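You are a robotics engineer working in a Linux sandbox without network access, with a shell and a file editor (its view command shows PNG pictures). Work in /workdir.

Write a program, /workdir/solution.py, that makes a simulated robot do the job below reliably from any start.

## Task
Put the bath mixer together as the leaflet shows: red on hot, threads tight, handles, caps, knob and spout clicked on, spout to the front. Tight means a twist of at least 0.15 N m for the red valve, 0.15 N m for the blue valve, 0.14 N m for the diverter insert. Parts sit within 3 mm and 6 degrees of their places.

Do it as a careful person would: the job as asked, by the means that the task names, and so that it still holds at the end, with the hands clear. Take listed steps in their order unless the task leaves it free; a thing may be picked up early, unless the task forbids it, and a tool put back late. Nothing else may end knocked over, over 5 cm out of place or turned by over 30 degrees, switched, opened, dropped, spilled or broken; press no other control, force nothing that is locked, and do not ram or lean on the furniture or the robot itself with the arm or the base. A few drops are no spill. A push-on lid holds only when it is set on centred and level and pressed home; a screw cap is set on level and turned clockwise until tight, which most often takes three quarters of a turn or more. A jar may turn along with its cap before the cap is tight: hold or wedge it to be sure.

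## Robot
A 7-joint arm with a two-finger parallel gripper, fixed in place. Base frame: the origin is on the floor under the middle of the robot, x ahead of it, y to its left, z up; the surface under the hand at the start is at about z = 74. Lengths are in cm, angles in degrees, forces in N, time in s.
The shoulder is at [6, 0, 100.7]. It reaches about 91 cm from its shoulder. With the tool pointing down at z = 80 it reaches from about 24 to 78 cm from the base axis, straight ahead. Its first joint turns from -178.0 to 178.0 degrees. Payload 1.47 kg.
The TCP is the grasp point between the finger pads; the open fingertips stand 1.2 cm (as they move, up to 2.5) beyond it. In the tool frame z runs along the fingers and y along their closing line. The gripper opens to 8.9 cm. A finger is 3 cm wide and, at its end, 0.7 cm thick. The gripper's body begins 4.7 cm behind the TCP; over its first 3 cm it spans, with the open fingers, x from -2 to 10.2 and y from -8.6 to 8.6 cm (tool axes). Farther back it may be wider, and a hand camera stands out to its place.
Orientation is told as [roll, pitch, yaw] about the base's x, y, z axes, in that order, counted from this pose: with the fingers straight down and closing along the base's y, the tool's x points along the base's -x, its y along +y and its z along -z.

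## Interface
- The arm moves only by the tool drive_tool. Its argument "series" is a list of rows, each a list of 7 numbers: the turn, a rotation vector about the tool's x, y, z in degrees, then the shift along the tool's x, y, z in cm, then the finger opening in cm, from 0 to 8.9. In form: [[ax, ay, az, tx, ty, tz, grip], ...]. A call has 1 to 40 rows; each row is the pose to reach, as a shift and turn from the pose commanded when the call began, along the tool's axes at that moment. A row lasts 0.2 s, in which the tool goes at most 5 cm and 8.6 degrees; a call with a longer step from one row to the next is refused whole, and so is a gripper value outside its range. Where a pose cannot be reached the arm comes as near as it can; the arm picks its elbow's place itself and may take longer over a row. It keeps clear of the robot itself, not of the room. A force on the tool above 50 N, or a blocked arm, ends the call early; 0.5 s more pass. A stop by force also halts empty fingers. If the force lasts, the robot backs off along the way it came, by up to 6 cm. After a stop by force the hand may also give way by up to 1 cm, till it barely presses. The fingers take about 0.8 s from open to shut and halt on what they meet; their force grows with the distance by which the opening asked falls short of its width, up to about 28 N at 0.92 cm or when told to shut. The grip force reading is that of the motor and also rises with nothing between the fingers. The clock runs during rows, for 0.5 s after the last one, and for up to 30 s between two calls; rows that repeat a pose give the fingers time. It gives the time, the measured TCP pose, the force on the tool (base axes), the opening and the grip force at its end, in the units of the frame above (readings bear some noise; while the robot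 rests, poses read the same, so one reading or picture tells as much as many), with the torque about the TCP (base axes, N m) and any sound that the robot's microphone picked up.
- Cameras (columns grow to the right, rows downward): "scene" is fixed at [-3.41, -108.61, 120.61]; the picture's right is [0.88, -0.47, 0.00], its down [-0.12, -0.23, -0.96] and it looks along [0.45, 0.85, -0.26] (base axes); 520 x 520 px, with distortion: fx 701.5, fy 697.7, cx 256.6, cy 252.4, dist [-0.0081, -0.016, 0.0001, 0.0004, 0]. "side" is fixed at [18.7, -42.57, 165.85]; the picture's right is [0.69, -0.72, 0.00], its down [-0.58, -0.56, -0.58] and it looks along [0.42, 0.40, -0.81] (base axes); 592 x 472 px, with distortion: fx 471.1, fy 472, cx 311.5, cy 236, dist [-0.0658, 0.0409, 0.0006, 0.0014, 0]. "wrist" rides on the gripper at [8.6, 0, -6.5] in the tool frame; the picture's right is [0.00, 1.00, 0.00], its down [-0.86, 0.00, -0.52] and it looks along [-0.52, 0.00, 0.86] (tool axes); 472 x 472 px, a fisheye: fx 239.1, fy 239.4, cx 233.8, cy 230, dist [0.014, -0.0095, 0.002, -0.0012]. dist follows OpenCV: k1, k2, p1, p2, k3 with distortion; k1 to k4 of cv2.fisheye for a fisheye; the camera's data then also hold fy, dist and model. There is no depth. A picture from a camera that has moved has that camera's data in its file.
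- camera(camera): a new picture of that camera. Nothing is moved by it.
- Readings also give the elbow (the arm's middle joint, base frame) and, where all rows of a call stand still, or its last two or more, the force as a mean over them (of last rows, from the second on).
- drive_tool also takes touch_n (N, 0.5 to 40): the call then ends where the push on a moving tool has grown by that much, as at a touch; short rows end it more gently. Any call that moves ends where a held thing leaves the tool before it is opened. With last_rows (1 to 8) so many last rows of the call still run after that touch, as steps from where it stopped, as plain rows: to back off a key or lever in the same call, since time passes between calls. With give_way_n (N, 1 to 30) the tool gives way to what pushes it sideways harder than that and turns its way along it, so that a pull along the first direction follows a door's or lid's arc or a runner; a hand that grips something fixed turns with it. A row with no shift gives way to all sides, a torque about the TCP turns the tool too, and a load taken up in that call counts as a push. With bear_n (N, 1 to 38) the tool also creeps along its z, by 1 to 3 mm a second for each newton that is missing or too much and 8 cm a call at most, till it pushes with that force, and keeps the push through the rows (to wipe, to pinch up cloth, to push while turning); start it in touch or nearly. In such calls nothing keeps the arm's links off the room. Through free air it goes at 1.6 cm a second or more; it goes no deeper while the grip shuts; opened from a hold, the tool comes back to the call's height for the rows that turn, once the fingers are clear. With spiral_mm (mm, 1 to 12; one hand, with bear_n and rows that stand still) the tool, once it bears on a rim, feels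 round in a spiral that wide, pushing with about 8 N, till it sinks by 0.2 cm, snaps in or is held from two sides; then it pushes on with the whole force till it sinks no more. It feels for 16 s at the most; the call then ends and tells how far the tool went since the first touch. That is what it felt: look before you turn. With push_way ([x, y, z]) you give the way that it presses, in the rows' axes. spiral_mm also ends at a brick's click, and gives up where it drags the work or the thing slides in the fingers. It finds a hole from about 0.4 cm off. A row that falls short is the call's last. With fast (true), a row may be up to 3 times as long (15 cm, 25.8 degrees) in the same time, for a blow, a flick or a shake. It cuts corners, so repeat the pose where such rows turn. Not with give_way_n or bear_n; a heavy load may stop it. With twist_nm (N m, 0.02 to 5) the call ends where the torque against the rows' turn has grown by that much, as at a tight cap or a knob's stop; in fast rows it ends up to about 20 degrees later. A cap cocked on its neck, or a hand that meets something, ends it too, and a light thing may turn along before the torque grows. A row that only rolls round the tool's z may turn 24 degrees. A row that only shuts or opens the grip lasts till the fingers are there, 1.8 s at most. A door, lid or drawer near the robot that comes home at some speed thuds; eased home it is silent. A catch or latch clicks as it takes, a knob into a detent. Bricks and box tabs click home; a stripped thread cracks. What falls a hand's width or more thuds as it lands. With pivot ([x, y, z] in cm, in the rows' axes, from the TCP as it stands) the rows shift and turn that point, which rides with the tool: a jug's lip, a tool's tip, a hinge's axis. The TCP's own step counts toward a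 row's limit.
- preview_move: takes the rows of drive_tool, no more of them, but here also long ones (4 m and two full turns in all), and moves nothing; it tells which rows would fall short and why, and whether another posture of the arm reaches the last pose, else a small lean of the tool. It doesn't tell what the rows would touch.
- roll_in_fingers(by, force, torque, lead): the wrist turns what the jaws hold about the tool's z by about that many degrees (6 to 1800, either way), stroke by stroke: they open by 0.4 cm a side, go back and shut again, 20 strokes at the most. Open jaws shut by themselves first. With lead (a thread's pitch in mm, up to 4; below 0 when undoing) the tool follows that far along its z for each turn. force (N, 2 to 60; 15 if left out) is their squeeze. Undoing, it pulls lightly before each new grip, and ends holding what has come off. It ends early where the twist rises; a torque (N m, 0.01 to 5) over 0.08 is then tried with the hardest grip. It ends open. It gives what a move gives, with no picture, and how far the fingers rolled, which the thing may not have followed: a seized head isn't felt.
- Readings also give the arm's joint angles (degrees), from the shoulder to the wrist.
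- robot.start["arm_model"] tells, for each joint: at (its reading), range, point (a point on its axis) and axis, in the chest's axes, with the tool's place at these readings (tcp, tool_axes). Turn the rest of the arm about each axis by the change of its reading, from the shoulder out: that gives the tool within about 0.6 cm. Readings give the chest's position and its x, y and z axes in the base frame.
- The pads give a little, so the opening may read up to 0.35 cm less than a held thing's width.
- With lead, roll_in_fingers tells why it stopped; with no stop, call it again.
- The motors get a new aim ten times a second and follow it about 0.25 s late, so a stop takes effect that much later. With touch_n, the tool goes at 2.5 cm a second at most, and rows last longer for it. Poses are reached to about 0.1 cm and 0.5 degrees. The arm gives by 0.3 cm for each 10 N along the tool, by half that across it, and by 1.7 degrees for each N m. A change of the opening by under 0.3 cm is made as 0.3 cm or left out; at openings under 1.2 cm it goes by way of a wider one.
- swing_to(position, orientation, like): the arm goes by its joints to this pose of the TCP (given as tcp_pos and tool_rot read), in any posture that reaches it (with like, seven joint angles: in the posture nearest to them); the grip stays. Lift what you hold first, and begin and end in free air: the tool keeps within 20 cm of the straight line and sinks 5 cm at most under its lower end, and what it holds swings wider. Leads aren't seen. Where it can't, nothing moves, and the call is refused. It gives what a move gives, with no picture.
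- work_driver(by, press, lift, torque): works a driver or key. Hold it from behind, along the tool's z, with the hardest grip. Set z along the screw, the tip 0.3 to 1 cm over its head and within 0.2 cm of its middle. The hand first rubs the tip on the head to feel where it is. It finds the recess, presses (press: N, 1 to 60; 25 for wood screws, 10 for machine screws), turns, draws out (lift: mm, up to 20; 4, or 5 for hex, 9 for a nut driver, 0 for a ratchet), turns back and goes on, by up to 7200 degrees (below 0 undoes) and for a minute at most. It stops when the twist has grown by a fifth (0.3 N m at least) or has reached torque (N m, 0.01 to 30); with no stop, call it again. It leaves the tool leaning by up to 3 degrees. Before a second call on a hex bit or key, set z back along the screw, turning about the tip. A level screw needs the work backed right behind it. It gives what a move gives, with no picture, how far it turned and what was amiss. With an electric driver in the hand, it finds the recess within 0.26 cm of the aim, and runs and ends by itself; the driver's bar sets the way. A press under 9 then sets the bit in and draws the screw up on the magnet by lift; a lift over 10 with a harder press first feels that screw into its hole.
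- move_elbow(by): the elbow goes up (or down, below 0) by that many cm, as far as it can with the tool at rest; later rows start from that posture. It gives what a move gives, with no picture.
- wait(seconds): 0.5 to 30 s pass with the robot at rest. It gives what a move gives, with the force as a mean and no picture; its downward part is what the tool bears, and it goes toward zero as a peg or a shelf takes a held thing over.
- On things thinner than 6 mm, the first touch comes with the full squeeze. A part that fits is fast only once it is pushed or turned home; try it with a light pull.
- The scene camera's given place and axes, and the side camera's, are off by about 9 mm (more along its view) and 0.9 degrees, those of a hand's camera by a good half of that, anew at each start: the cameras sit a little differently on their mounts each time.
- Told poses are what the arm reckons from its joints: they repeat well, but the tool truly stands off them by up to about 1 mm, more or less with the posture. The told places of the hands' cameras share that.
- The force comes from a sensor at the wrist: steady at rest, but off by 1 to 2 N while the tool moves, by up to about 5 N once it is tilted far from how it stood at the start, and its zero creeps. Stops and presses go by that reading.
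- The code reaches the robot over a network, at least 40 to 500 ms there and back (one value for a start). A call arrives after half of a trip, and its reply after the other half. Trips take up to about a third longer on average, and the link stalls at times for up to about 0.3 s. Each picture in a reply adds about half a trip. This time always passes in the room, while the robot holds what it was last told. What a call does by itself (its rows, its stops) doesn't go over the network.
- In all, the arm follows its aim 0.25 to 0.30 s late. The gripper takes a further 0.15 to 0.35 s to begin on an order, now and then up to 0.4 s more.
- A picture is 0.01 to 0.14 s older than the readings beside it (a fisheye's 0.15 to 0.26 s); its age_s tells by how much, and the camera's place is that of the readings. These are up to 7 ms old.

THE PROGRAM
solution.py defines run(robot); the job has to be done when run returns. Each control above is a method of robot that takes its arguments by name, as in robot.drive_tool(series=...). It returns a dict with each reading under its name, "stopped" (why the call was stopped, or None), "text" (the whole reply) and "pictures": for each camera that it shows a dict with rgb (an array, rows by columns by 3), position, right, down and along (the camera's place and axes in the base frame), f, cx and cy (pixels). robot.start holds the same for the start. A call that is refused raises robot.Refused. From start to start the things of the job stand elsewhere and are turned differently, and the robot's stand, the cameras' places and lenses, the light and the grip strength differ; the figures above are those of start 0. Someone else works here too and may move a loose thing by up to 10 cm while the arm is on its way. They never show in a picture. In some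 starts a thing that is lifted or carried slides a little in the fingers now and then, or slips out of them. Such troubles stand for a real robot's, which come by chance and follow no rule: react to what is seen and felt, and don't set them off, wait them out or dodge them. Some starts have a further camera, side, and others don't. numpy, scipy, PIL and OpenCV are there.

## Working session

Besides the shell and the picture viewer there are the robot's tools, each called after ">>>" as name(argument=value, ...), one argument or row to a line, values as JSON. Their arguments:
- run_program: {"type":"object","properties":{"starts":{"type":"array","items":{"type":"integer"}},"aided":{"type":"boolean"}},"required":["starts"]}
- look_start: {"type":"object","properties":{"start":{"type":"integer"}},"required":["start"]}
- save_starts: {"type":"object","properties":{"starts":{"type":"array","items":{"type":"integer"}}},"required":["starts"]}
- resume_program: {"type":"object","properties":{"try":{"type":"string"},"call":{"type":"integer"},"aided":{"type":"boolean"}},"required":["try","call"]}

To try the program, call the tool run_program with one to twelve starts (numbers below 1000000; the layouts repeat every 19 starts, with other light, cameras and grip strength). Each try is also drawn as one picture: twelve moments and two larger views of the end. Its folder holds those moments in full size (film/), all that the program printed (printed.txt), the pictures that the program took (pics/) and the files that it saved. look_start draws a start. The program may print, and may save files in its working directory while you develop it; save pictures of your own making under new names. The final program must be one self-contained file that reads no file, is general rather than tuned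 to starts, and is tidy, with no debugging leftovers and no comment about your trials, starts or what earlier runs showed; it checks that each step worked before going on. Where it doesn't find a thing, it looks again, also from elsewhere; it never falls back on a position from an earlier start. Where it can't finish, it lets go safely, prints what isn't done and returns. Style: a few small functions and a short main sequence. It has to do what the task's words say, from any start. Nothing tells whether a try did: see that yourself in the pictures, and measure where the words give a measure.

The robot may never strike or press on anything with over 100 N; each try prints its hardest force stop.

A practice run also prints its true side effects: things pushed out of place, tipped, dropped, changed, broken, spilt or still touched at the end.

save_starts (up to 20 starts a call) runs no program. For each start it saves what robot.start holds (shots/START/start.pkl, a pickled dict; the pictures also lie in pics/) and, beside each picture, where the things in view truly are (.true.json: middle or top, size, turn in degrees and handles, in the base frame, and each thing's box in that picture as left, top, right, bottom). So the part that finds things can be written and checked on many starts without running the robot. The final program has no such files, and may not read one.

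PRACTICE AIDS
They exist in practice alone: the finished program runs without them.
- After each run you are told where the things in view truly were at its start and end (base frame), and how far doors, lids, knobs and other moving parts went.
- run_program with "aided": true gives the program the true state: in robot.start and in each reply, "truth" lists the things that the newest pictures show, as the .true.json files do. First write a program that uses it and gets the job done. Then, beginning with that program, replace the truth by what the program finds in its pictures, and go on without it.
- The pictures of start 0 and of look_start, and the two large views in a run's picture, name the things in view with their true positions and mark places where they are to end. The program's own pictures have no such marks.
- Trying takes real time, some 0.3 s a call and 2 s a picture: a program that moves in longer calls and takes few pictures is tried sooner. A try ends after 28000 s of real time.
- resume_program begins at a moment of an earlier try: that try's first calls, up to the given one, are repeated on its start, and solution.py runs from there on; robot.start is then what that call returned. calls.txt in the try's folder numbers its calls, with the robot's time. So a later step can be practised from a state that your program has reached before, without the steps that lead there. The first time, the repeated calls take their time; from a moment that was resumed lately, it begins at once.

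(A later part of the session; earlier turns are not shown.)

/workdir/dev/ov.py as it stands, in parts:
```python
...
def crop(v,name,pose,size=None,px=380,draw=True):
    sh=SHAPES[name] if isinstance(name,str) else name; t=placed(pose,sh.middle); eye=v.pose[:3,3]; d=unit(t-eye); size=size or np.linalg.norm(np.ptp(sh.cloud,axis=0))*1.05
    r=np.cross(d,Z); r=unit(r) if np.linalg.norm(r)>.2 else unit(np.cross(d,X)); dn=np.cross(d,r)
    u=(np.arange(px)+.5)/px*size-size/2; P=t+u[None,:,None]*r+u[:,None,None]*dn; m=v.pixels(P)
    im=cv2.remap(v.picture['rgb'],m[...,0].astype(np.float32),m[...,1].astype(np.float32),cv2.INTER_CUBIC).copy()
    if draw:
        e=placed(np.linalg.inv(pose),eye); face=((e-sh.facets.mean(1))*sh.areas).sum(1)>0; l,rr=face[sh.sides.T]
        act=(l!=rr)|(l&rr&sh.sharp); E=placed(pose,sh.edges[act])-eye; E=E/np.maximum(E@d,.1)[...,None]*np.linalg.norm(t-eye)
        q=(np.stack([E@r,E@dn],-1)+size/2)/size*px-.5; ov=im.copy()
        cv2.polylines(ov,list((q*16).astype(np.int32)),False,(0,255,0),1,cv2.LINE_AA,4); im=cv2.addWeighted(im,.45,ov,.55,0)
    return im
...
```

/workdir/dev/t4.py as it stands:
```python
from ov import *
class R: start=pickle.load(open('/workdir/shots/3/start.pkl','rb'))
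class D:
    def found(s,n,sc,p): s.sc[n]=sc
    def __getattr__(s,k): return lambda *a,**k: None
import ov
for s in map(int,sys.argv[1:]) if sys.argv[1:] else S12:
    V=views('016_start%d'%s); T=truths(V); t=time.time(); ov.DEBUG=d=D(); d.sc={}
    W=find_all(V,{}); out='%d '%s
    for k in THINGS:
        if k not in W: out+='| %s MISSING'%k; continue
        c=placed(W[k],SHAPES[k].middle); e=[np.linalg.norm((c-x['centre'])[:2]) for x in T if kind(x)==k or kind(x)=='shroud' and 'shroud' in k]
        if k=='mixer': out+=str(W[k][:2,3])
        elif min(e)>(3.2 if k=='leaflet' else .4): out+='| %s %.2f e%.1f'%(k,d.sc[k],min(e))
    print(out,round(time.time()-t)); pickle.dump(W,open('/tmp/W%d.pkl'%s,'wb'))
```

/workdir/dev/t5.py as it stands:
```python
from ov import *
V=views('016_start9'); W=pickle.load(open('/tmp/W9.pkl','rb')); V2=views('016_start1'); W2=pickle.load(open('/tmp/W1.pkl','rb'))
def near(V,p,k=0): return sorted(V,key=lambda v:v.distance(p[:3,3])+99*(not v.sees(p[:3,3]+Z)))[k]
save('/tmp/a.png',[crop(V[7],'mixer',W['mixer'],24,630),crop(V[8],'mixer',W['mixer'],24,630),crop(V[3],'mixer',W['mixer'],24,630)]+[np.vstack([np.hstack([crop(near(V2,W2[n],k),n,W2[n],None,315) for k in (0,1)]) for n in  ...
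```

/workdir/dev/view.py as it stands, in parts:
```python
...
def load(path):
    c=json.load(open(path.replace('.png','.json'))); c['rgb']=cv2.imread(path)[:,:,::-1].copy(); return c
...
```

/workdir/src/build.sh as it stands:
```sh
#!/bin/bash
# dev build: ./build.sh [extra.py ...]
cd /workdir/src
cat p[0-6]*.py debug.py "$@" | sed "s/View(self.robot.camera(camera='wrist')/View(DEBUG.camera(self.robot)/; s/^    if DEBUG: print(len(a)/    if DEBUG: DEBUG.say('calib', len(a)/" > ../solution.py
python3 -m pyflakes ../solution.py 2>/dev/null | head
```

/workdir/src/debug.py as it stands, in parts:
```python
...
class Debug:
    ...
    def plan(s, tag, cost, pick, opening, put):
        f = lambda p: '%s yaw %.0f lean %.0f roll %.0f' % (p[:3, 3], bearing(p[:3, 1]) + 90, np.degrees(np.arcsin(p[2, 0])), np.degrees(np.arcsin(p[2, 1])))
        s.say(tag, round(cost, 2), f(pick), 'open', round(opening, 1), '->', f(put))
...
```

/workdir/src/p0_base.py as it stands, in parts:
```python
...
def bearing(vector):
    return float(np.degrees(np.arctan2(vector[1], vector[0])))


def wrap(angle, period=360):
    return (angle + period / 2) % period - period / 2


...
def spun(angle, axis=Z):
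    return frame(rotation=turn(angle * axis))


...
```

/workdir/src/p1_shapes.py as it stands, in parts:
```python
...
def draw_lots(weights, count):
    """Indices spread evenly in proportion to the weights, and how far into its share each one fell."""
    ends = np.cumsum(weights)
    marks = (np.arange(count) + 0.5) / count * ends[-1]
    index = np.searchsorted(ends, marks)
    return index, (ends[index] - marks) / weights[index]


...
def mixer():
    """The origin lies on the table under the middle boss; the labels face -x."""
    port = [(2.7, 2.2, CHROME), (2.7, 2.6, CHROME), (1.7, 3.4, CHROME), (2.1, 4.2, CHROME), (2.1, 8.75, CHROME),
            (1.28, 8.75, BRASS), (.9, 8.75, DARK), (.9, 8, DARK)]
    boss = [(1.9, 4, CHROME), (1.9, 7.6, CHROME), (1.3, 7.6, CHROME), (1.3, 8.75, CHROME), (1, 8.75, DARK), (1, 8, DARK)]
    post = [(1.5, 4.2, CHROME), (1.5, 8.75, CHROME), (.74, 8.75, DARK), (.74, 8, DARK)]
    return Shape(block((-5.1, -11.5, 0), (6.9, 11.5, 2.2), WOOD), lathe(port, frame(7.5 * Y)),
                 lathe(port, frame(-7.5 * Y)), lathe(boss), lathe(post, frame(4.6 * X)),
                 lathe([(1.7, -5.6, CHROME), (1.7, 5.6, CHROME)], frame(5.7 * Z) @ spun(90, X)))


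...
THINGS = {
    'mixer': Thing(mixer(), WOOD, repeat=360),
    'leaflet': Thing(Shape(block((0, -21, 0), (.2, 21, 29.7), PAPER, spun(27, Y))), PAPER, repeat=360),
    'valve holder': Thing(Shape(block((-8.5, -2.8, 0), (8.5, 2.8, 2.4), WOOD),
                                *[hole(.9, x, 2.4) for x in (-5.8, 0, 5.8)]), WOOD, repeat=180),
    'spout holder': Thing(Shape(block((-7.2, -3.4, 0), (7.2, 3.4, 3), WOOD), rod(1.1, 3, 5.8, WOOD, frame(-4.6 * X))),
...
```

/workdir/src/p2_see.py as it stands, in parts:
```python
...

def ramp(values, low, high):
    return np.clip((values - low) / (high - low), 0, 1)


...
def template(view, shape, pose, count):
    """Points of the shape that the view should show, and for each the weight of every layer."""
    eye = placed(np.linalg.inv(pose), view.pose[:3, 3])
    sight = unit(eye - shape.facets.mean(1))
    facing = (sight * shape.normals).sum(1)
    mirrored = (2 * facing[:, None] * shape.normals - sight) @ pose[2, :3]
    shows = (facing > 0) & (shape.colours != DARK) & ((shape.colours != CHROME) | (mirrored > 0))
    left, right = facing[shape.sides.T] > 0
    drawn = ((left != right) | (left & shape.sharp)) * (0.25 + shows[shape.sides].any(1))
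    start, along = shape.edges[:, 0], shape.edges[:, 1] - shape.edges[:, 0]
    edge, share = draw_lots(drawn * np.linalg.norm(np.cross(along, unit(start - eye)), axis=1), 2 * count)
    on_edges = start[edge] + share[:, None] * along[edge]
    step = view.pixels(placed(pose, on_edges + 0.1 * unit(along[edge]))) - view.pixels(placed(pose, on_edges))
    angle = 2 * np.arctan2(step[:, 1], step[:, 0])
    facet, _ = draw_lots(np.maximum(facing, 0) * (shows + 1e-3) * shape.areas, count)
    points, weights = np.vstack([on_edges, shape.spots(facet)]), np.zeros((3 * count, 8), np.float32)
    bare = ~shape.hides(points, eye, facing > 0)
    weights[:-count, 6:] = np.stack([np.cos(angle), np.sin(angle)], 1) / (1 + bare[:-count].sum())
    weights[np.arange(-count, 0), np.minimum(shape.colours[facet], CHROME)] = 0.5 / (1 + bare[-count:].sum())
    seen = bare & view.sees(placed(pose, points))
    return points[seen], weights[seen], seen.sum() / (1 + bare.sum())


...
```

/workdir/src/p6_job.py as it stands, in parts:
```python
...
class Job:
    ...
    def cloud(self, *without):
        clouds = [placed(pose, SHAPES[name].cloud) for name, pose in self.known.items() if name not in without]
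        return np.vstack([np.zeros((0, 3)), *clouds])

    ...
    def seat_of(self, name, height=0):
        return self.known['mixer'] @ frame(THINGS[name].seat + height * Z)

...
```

View /tmp/a.png

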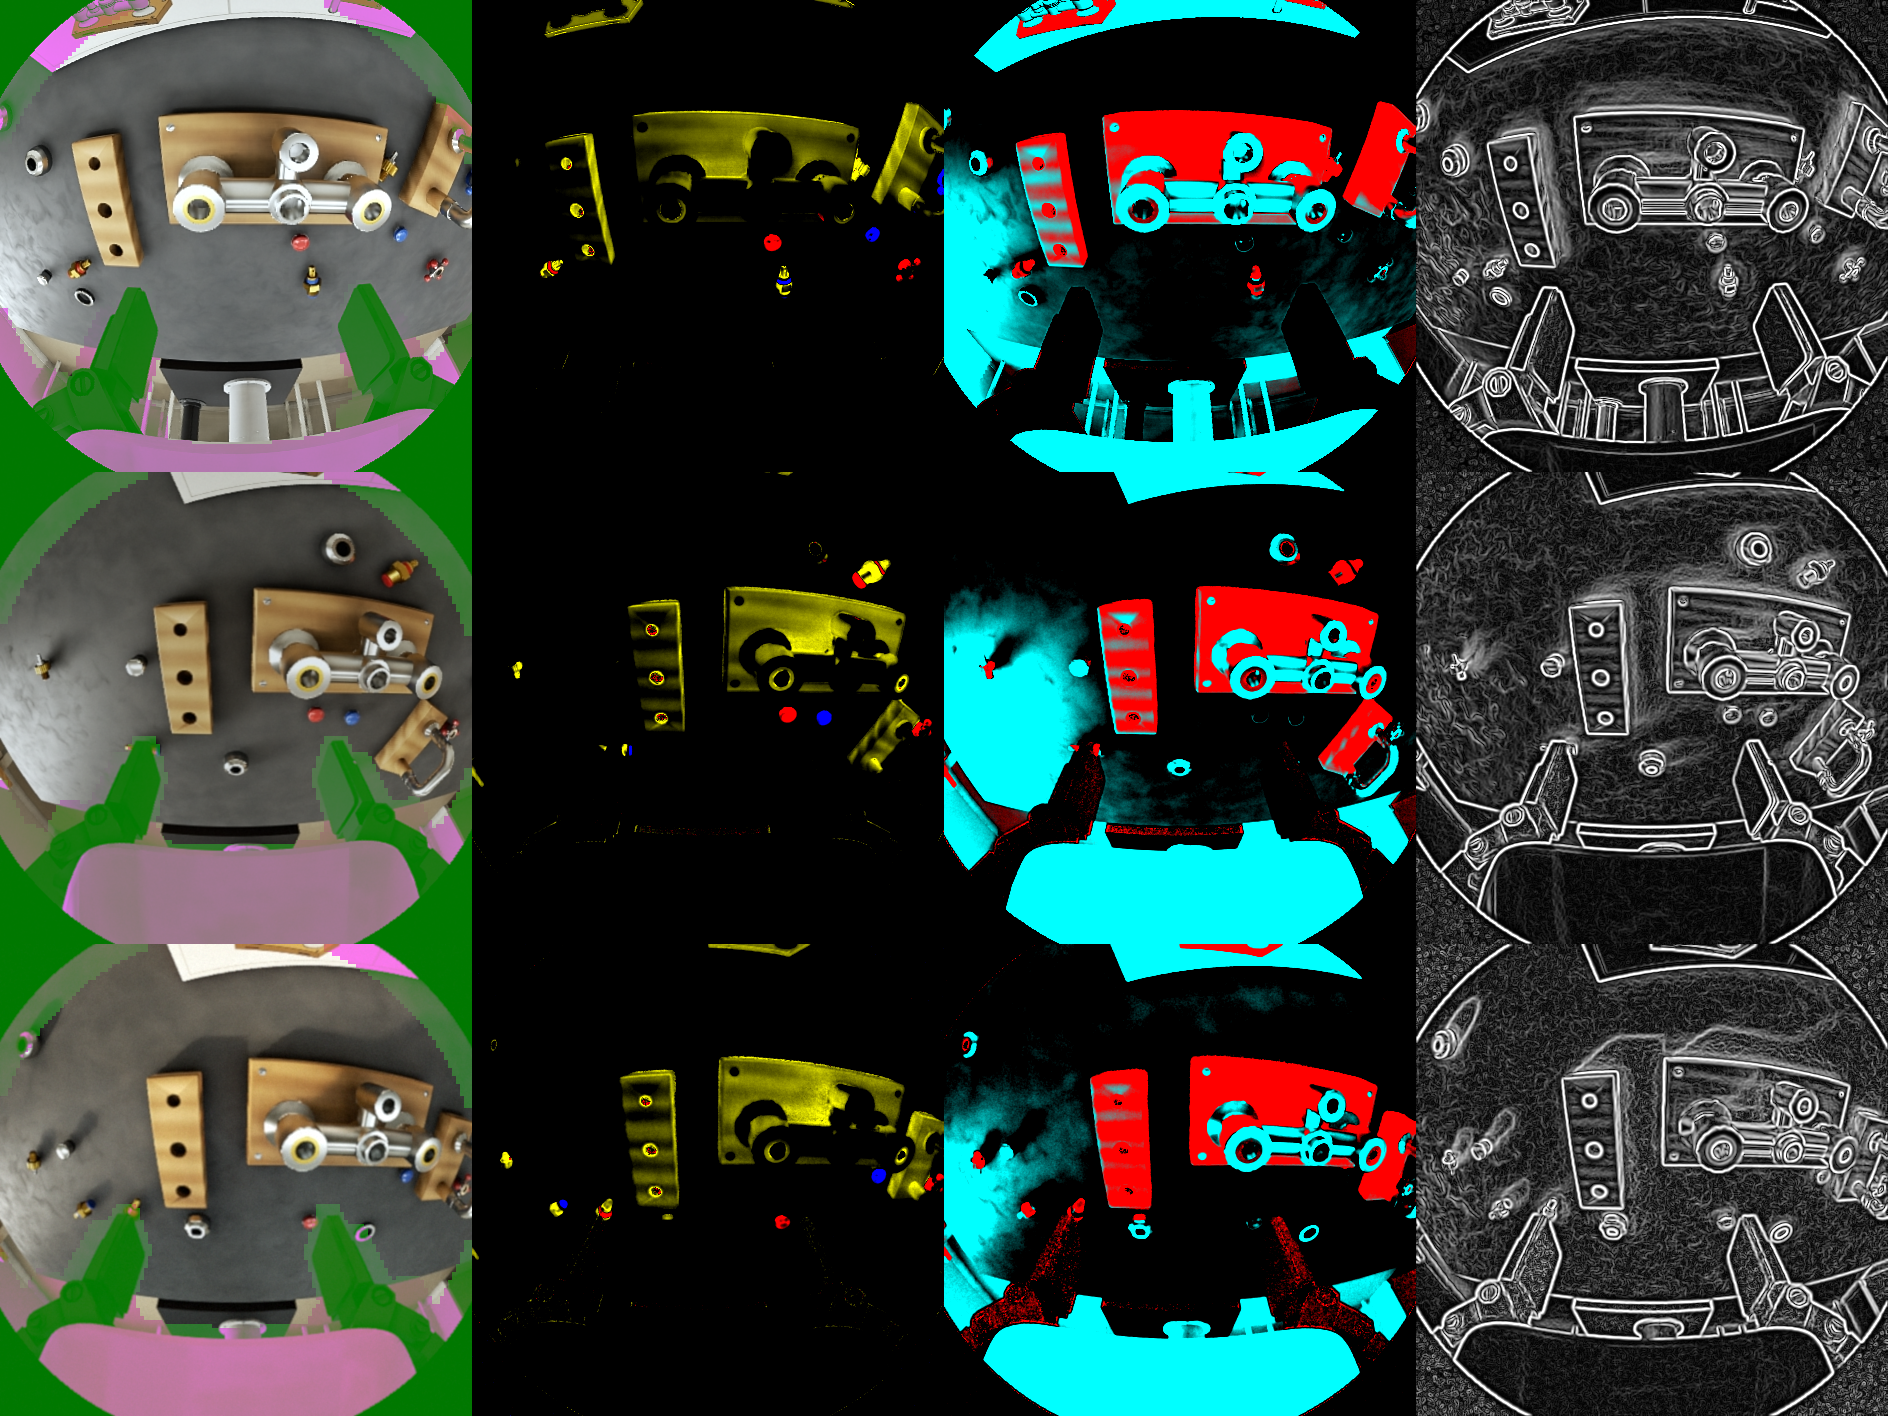

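```bash
cd /workdir/src; python3 - <<'E'
s=open('p2_see.py').read()
s=s.replace('''    facet, _ = draw_lots(np.maximum(facing, 0) * (shows + 1e-3) * shape.areas, count)
''','''    facet, _ = draw_lots(np.maximum(facing, 0) * (shows + 1e-3) * (1 + (shape.colours <= BLUE)) * shape.areas, count)
''').replace('''    weights[np.arange(-count, 0), np.minimum(shape.colours[facet], CHROME)] = 0.5 / (1 + bare[-count:].sum())
''','''    weights[-count:, :6] = EXPECTED[shape.colours[facet]] * 0.5 / (1 + bare[-count:].sum())
''').replace('''def ramp(''','''EXPECTED = np.eye(7, 6)
EXPECTED[[RED, BLUE], [BLUE, RED]] = -2


def ramp(''',1)
open('p2_see.py','w').write(s)
E
cd ../dev; sed -i 's/\*sh.areas).sum/*sh.normals).sum/' ov.py; sed -i 's/24,630/24,520/g; s/None,315/None,260/' t5.py; python3 t4.py 4; python3 t5.py
```

```text
4 [62.05 -0.97]| spout MISSING 9
```

View /tmp/a.png

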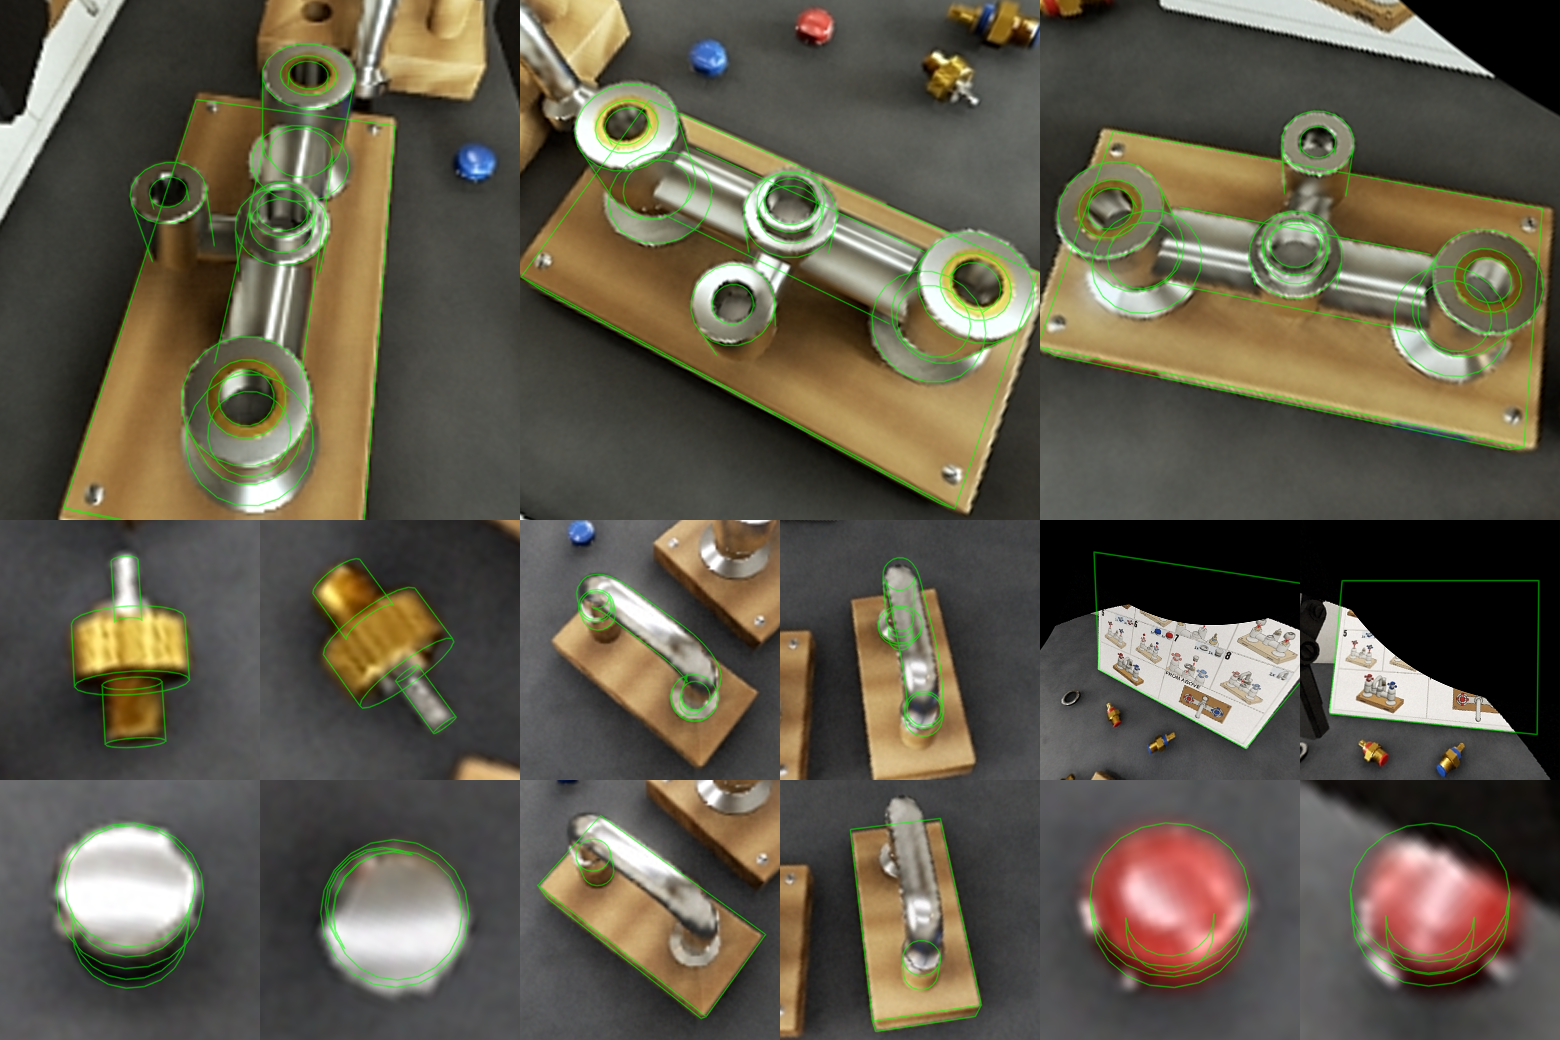

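```bash
cd /workdir/src; sed -i 's/block((-5.1, -11.5, 0), (6.9, 11.5, 2.2), WOOD)/block((-5, -12, 0), (7, 12, 2.2), WOOD)/' p1_shapes.py; ./build.sh; cd ../dev; cat > t6.py <<'E'
from ov import *
import ov
exec(open('/workdir/src/debug.py').read().split('class Debug')[0])
class R: start=pickle.load(open('/workdir/shots/3/start.pkl','rb'))
f = lambda p: 'yaw %.0f lean %.0f roll %.0f' % (wrap(bearing(p[:3, 1]) + 90), np.degrees(np.arcsin(p[2, 0])), np.degrees(np.arcsin(p[2, 1])))
for s in map(int,sys.argv[1:]):
    job=Job(R); job.known=pickle.load(open('/tmp/W%d.pkl'%s,'rb')); print(s)
    for name in STEPS:
        if name not in job.known: continue
        t=time.time(); thing=THINGS[name]; seat, cloud = job.seat_of(name, thing.start), job.cloud(name)
        goals = [(0, seat @ spun(angle)) for angle in range(0, 360, thing.repeat or 15)]
        around = cloud[np.linalg.norm((cloud - seat[:3, 3])[:, :2], axis=1) > 2.8]
        cost, grip, opening, goal = plan(job.arm, thing, job.known[name], goals, cloud, around, range(-75, 76, 15), thing.low)
        print('  ',name,job.known[name][:2,3],'%.1fs'%(time.time()-t),'NONE' if grip is None else '%.2f %s o%.1f -> %s'%(cost,f(job.known[name]@grip),opening,f(goal@grip)))
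        job.known[name]=job.seat_of(name)
E
python3 t6.py 0 1
```

```text
0
   red valve [47.4  30.37] 0.6s 3.25 yaw -62 lean -15 roll 0 o4.2 -> yaw -0 lean 75 roll 0
   blue valve [44.14 -8.42] 0.4s 3.81 yaw -166 lean 15 roll -0 o4.2 -> yaw -165 lean -75 roll 0
   insert [ 62.59 -13.72] 0.1s NONE
   red shroud [66.02 29.48] 0.9s 0.91 yaw 30 lean 0 roll 0 o5.7 -> yaw -0 lean 0 roll 0
   blue shroud [73.61 36.22] 2.0s 1.49 yaw 30 lean 15 roll 0 o5.7 -> yaw -15 lean 15 roll 0
   red handle [ 47.5  -32.97] 0.2s 1.06 yaw 3 lean 0 roll 0 o6.3 -> yaw 45 lean 0 roll 0
   blue handle [ 64.71 -34.59] 0.3s 1.04 yaw -1 lean 0 roll 0 o6.3 -> yaw -45 lean 0 roll 0
   red cap [53.58 -4.77] 7.4s 2.71 yaw 0 lean 30 roll 0 o3.9 -> yaw -0 lean 30 roll 0
   blue cap [ 54.7  -20.55] 0.8s 1.41 yaw -60 lean 0 roll 0 o3.9 -> yaw -0 lean 0 roll 0
   ring [41.25 30.63] 22.0s 1.83 yaw 45 lean -15 roll 0 o5.5 -> yaw -45 lean -15 roll 0
   knob [45.76 37.84] 1.6s 0.01 yaw 45 lean 0 roll 0 o4.0 -> yaw -0 lean 0 roll 0
   spout [ 70.08 -24.37] 0.1s 0.00 yaw -12 lean 0 roll 0 o3.6 -> yaw -0 lean 0 roll 0
1
   red valve [76.15  2.38] 0.1s NONE
   blue valve [74.91 -6.03] 0.1s NONE
   insert [66.57  4.68] 0.7s NONE
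   red shroud [45.02 18.24] 0.9s 0.91 yaw 30 lean 0 roll 0 o5.7 -> yaw 0 lean 0 roll 0
   blue shroud [62.57 31.73] 0.9s 0.91 yaw 30 lean 0 roll 0 o5.7 -> yaw -15 lean 0 roll 0
   red handle [ 42.04 -36.55] 0.2s 1.02 yaw -38 lean 0 roll 0 o6.3 -> yaw -45 lean 0 roll 0
   blue handle [ 55.08 -42.67] 0.3s 1.00 yaw -40 lean 0 roll 0 o6.3 -> yaw -45 lean 0 roll 0
   red cap [ 44.75 -13.52] 1.2s 1.24 yaw -15 lean 0 roll 0 o3.9 -> yaw 0 lean 0 roll 0
   blue cap [ 51.27 -26.24] 1.0s 1.27 yaw -60 lean 0 roll 0 o3.9 -> yaw 0 lean 0 roll 0
   ring [76.58 17.66] 8.1s 2.04 yaw 120 lean -15 roll 0 o5.5 -> yaw -45 lean -15 roll 0
   knob [51.37 -5.8 ] 1.1s 0.07 yaw 45 lean 0 roll 0 o4.0 -> yaw -15 lean 0 roll 0
   spout [ 68.49 -29.96] 0.1s 0.03 yaw 8 lean 0 roll 0 o3.6 -> yaw 0 lean 0 roll 0
```

```bash
cd /workdir/src; cat build.sh; wc -l *.py; cat p0_base.py p1_shapes.py
```

```text
#!/bin/bash
# dev build: ./build.sh [extra.py ...]
cd /workdir/src
cat p[0-6]*.py debug.py "$@" | sed "s/View(self.robot.camera(camera='wrist')/View(DEBUG.camera(self.robot)/; s/^    if DEBUG: print(len(a)/    if DEBUG: DEBUG.say('calib', len(a)/" > ../solution.py
python3 -m pyflakes ../solution.py 2>/dev/null | head
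   41 debug.py
   60 p0_base.py
  191 p1_shapes.py
  199 p2_see.py
   93 p3_find.py
   99 p4_arm.py
   88 p5_plan.py
  187 p6_job.py
  958 total
"""Puts the bath mixer together, guided by the wrist camera and the force sensor. Units: cm, degrees, N."""
import itertools
from dataclasses import dataclass

import cv2
import numpy as np
from scipy.optimize import least_squares
from scipy.spatial import cKDTree
from scipy.spatial.transform import Rotation

TABLE = 74.0
X, Y, Z = np.eye(3)


# ---------------------------------------------------------------- geometry

def unit(vectors):
    return vectors / (np.linalg.norm(vectors, axis=-1, keepdims=True) + 1e-12)


def turn(vector):
    return Rotation.from_rotvec(vector, degrees=True).as_matrix()


def turn_vector(rotation):
    return Rotation.from_matrix(rotation).as_rotvec(degrees=True)


def heading(angle):
    return np.array([np.cos(np.radians(angle)), np.sin(np.radians(angle)), 0.0])


def bearing(vector):
    return float(np.degrees(np.arctan2(vector[1], vector[0])))


def wrap(angle, period=360):
    return (angle + period / 2) % period - period / 2


def frame(position=(0, 0, 0), rotation=np.eye(3)):
    pose = np.eye(4)
    pose[:3, :3], pose[:3, 3] = rotation, position
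    return pose


def spun(angle, axis=Z):
    return frame(rotation=turn(angle * axis))


def shifted(pose, shift):
    return frame(shift) @ pose


def placed(pose, points):
    return points @ pose[:3, :3].T + pose[:3, 3]


def apart(pose, other):
    return float(np.linalg.norm(pose[:3, 3] - other[:3, 3]))


# ---------------------------------------------------------------- shapes

RED, BLUE, BRASS, WOOD, PAPER, CHROME, DARK = range(7)
SCATTER = np.outer(np.arange(1, 40001), [0.7548776662, 0.5698402910]) % 1


def draw_lots(weights, count):
    """Indices spread evenly in proportion to the weights, and how far into its share each one fell."""
    ends = np.cumsum(weights)
    marks = (np.arange(count) + 0.5) / count * ends[-1]
    index = np.searchsorted(ends, marks)
    return index, (ends[index] - marks) / weights[index]


class Shape:
    """A surface of four-sided facets, made of skins: (rings of points, a colour for each band between two rings)."""

    def __init__(self, *skins):
        facets, colours, edges, sides = [], [], [], []
        for rings, bands in skins:
            beside = np.roll(rings, -1, 1)
            index = sum(map(len, facets)) + np.arange(len(bands) * rings.shape[1]).reshape(len(bands), -1)
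            facets.append(np.stack([rings[:-1], beside[:-1], beside[1:], rings[1:]], 2).reshape(-1, 4, 3))
            colours.append(np.repeat(bands, rings.shape[1]))
            edges += [np.stack([rings[:-1], rings[1:]], 2), np.stack([rings[1:-1], beside[1:-1]], 2)]
            sides += [np.stack([index, np.roll(index, 1, 1)], 2), np.stack([index[:-1], index[1:]], 2)]
        self.facets, self.colours = np.concatenate(facets), np.concatenate(colours)
        self.edges = np.concatenate([e.reshape(-1, 2, 3) for e in edges])
        self.sides = np.concatenate([s.reshape(-1, 2) for s in sides])
        spans = np.cross(self.facets[:, 2] - self.facets[:, 0], self.facets[:, 3] - self.facets[:, 1]) / 2
        self.areas, self.normals = np.linalg.norm(spans, axis=1), unit(spans)
        left, right = self.sides.T
        bend = (self.normals[left] * self.normals[right]).sum(1)
        self.sharp = (bend < 0.8) | (self.colours[left] != self.colours[right])
        spots = self.spots(draw_lots(self.areas, min(int(self.areas.sum() * 8), 8000))[0])
        self.cloud = np.vstack([spots, self.edges[:, 0]])
        self.middle = (self.cloud.min(0) + self.cloud.max(0)) / 2

    def spots(self, index):
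        a, b = SCATTER[:len(index)].T
        return np.einsum('kn,nkd->nd', [(1 - a) * (1 - b), a * (1 - b), a * b, (1 - a) * b], self.facets[index])

    def hides(self, points, eye, front):
        """Which points lie behind the facets that front the eye."""
        corners, normals, rays = self.facets[front] - eye, self.normals[front], points - eye
        walls = np.cross(corners, np.roll(corners, -1, 1)).transpose(1, 2, 0)
        return ((rays @ walls <= 1e-9).all(0) & (rays @ normals.T < (corners[:, 0] * normals).sum(1) - 0.08)).any(1)


def lathe(profile, pose=np.eye(4), sides=20):
    """A skin turned from (radius, height, colour of the band that follows), listed from the bottom up."""
    circle = np.array([heading(a) for a in np.arange(sides) * 360 / sides])
    return placed(pose, np.array([r * circle + z * Z for r, z, _ in profile])), [c for _, _, c in profile[:-1]]


def rod(radius, low, high, colour, pose=np.eye(4), sides=20):
    return lathe([(0, low, colour), (radius, low, colour), (radius, high, colour), (0, high, colour)], pose, sides)


def block(low, high, colour, pose=np.eye(4)):
    rings, bands = rod(2 ** 0.5, -1, 1, colour, spun(45), 4)
    return placed(pose, low + (rings + 1) / 2 * np.subtract(high, low)), bands


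def valve(colour):
    return Shape(lathe([(0, 0, colour), (.8, 0, colour), (.8, .35, BRASS), (.83, 1.75, BRASS)]),
                 rod(1.385, 1.75, 3.1, BRASS, spun(30), 6),
                 lathe([(.85, 3.1, colour), (.85, 4, BRASS), (.4, 4.3, BRASS), (.4, 5.8, BRASS), (0, 5.8, BRASS)]))


def handle(colour):
    ball = [(.7 * np.sin(a), 2.3 - .7 * np.cos(a), colour) for a in np.linspace(0, np.pi, 8)]
    arms = [frame(1.75 * Z) @ spun(a) @ spun(90, Y) for a in (0, 90, 180, 270)]
    hub = [(.45, .5, DARK), (.45, 0, colour), (1.35, 0, colour), (1.35, .7, CHROME), (1.35, 2.6, CHROME),
           (.74, 2.6, DARK), (.74, 2, DARK)]
    return Shape(lathe(hub), *[lathe(ball, arm, 12) for arm in arms],
                 *[lathe([(.35, 1.35, CHROME), (.35, 1.7, CHROME)], arm, 12) for arm in arms])


def cap(colour):
    return Shape(lathe([(0, 0, CHROME), (.65, 0, CHROME), (.65, .6, CHROME), (1.15, .6, CHROME), (1.15, 1, colour),
                        (1.15, 1.35, colour), (.9, 1.55, colour), (0, 1.6, colour)]))


def insert():
    return Shape(lathe([(0, 0, BRASS), (.65, 0, BRASS), (.65, 1.3, BRASS), (1.25, 1.3, BRASS), (1.25, 2.7, BRASS),
                        (.3, 2.7, CHROME), (.3, 4.1, CHROME), (0, 4.1, CHROME)]))


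def shroud():
    return Shape(lathe([(.9, 1, DARK), (1.7, 0, CHROME), (2.05, 0, CHROME), (2.05, 1.2, CHROME), (1.87, 1.6, CHROME),
                        (1.35, 2.2, CHROME), (.9, 2.2, DARK), (.9, 1.6, DARK)]))


def ring():
    return Shape(lathe([(1.41, .9, CHROME), (1.41, 0, CHROME), (1.95, 0, CHROME), (1.95, 1, CHROME), (1.41, 1, CHROME),
                        (1.41, .9, CHROME)]))


def knob():
    return Shape(lathe([(0, 0, DARK), (1, 0, DARK), (1, .5, CHROME), (1, 1.7, CHROME), (1.2, 1.7, CHROME),
                        (1.2, 2.1, CHROME), (1.05, 2.35, CHROME), (0, 2.4, CHROME)]))


def spout():
    """Its foot stands on the origin and its outlet lies toward -x."""
    bends = [frame((x, 0, 7.5)) @ spun(-a, Y) @ frame(2.5 * X)
             for x, angles in ((-2.5, range(0, 91, 15)), (-6, range(90, 181, 15))) for a in angles]
    foot = [(0, 0, CHROME), (.9, 0, CHROME), (.9, 2, CHROME), (1.65, 2, CHROME), (1.65, 2.4, CHROME), (1, 3, CHROME)]
    outlet = [(1, 1.2, CHROME), (1.15, 1.2, CHROME), (1.15, 2.7, DARK), (0, 2.7, DARK)]
    skins = [lathe(foot)] + [lathe([(1, 0, CHROME)], bend) for bend in bends] + [lathe(outlet, bends[-1])]
    rings = np.concatenate([skin[0] for skin in skins])
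    return Shape((rings, [CHROME] * (len(rings) - 1)))


def mixer():
    """The origin lies on the table under the middle boss; the labels face -x."""
    port = [(2.7, 2.2, CHROME), (2.7, 2.6, CHROME), (1.7, 3.4, CHROME), (2.1, 4.2, CHROME), (2.1, 8.75, CHROME),
            (1.28, 8.75, BRASS), (.9, 8.75, DARK), (.9, 8, DARK)]
    boss = [(1.9, 4, CHROME), (1.9, 7.6, CHROME), (1.3, 7.6, CHROME), (1.3, 8.75, CHROME), (1, 8.75, DARK), (1, 8, DARK)]
    post = [(1.5, 4.2, CHROME), (1.5, 8.75, CHROME), (.74, 8.75, DARK), (.74, 8, DARK)]
    return Shape(block((-5, -12, 0), (7, 12, 2.2), WOOD), lathe(port, frame(7.5 * Y)),
                 lathe(port, frame(-7.5 * Y)), lathe(boss), lathe(post, frame(4.6 * X)),
                 lathe([(1.7, -5.6, CHROME), (1.7, 5.6, CHROME)], frame(5.7 * Z) @ spun(90, X)))


def hole(radius, x, top):
    return lathe([(radius + .05, top, WOOD), (radius, top, DARK), (0, top, DARK)], frame(x * X))


@dataclass
class Thing:
    shape: Shape
    colour: int                 # what gives it away from afar
    tilt: int = 0               # how it usually rests: upright or on its side
    repeat: int = 0             # the turn about its axis after which it looks the same; 0 if it is round
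    width: float = 0            # between the fingers
    holds: tuple = ()           # two points that the pads must cover, and the directions they may close from
    low: float = 0              # the fingers stay this far over its bottom when it goes on
    seat: tuple = ()            # where its bottom ends, in the mixer's frame; y counts toward the hot side
    entry: float = 0            # how far over the seat it is still free
    start: float = 0            # how far over the seat it comes to rest before it is screwed or pressed home


def band(low, high, spins=range(0, 360, 15)):
    return ((low * Z, high * Z, spins),)


def side_parts(name, colour, y):
    return {f'{name} valve': Thing(valve(colour), BRASS, 90, 0, 2.6, band(2.1, 2.8), 1.25, (0, y, 7), 1.75, .8),
            f'{name} handle': Thing(handle(colour), colour, 0, 90, 4.7, band(1.7, 1.7, range(45, 360, 90)), .3,
                                    (0, y, 11.2), 1.6),
            f'{name} cap': Thing(cap(colour), colour, 0, 0, 2.25, band(.9, 1.2), .6, (0, y, 13.35), .45, .1),
            f'{name} shroud': Thing(shroud(), CHROME, 0, 0, 4.1, band(.7, 1), .3, (0, y, 8.8), 4)}


SPOUT_HOLDS = tuple((np.array([x - .5, 0, z]), np.array([x + .5, 0, z]), (0, 180)) for x, z in
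                    ((-1.5, 9.3), (-4.2, 10), (-7, 9.3))) + band(5.5, 6.5, (0, 90, 180, 270))
THINGS = {
    'mixer': Thing(mixer(), WOOD, repeat=360),
    'leaflet': Thing(Shape(block((0, -21, 0), (.2, 21, 29.7), PAPER, spun(27, Y))), PAPER, repeat=360),
    'valve holder': Thing(Shape(block((-8.5, -2.8, 0), (8.5, 2.8, 2.4), WOOD),
                                *[hole(.9, x, 2.4) for x in (-5.8, 0, 5.8)]), WOOD, repeat=180),
    'spout holder': Thing(Shape(block((-7.2, -3.4, 0), (7.2, 3.4, 3), WOOD), rod(1.1, 3, 5.8, WOOD, frame(-4.6 * X))),
                          WOOD, repeat=360),
    'spout': Thing(spout(), CHROME, 0, 360, 2.0, SPOUT_HOLDS, 3.5, (0, 0, 7), 1.75, .1),
    **side_parts('red', RED, 7.5), **side_parts('blue', BLUE, -7.5),
    'insert': Thing(insert(), BRASS, 90, 0, 2.5, band(1.6, 2.3), 1.05, (4.6, 0, 7.55), 1.2, .4),
    'ring': Thing(ring(), CHROME, 0, 0, 3.9, band(.55, .75), .2, (0, 0, 7.6), 1.15),
    'knob': Thing(knob(), CHROME, 0, 0, 2.35, band(1.75, 2.05), .5, (4.6, 0, 10.3), 1.35),
}
SHAPES = {name: thing.shape for name, thing in THINGS.items()}


def finger_reach(opening):
    """How far the fingertips stand beyond the TCP."""
    return np.sqrt(5.5 ** 2 - (opening - 1.8) ** 2 / 4) - 3.0


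def hand_boxes(opening):
    """The gripper, its camera and the wrist as (low corner, high corner) in tool axes."""
    tip, side = finger_reach(opening), opening / 2
    finger = [((-1.5, side, tip - 1.3), (1.5, side + .7, tip)), ((-1.5, side, tip - 5), (1.5, side + 1.4, tip - 1.3)),
              ((-1.5, side - 1, tip - 6.5), (1.5, side + 2.8, tip - 4.5)),
              ((-1.5, 0, tip - 10), (1.5, side + 4.9, tip - 6.2))]
    fingers = [box for low, high in finger for box in ((low, high), ((low[0], -high[1], low[2]), (high[0], -low[1], high[2])))]
    body = [((-2.4, -5.1, -7), (2.4, 5.1, -4.7)), ((-3.8, -5.1, -14.5), (3.8, 5.1, -7)), ((-5.9, -3, -12.5), (0, 3, -8)),
            ((3.8, -2, -14), (11.2, 2, -5)), ((-4, -4, -21), (4, 4, -14.5)), ((-7, -7, -34), (7, 7, -21))]
    return np.array(fingers + body)
```

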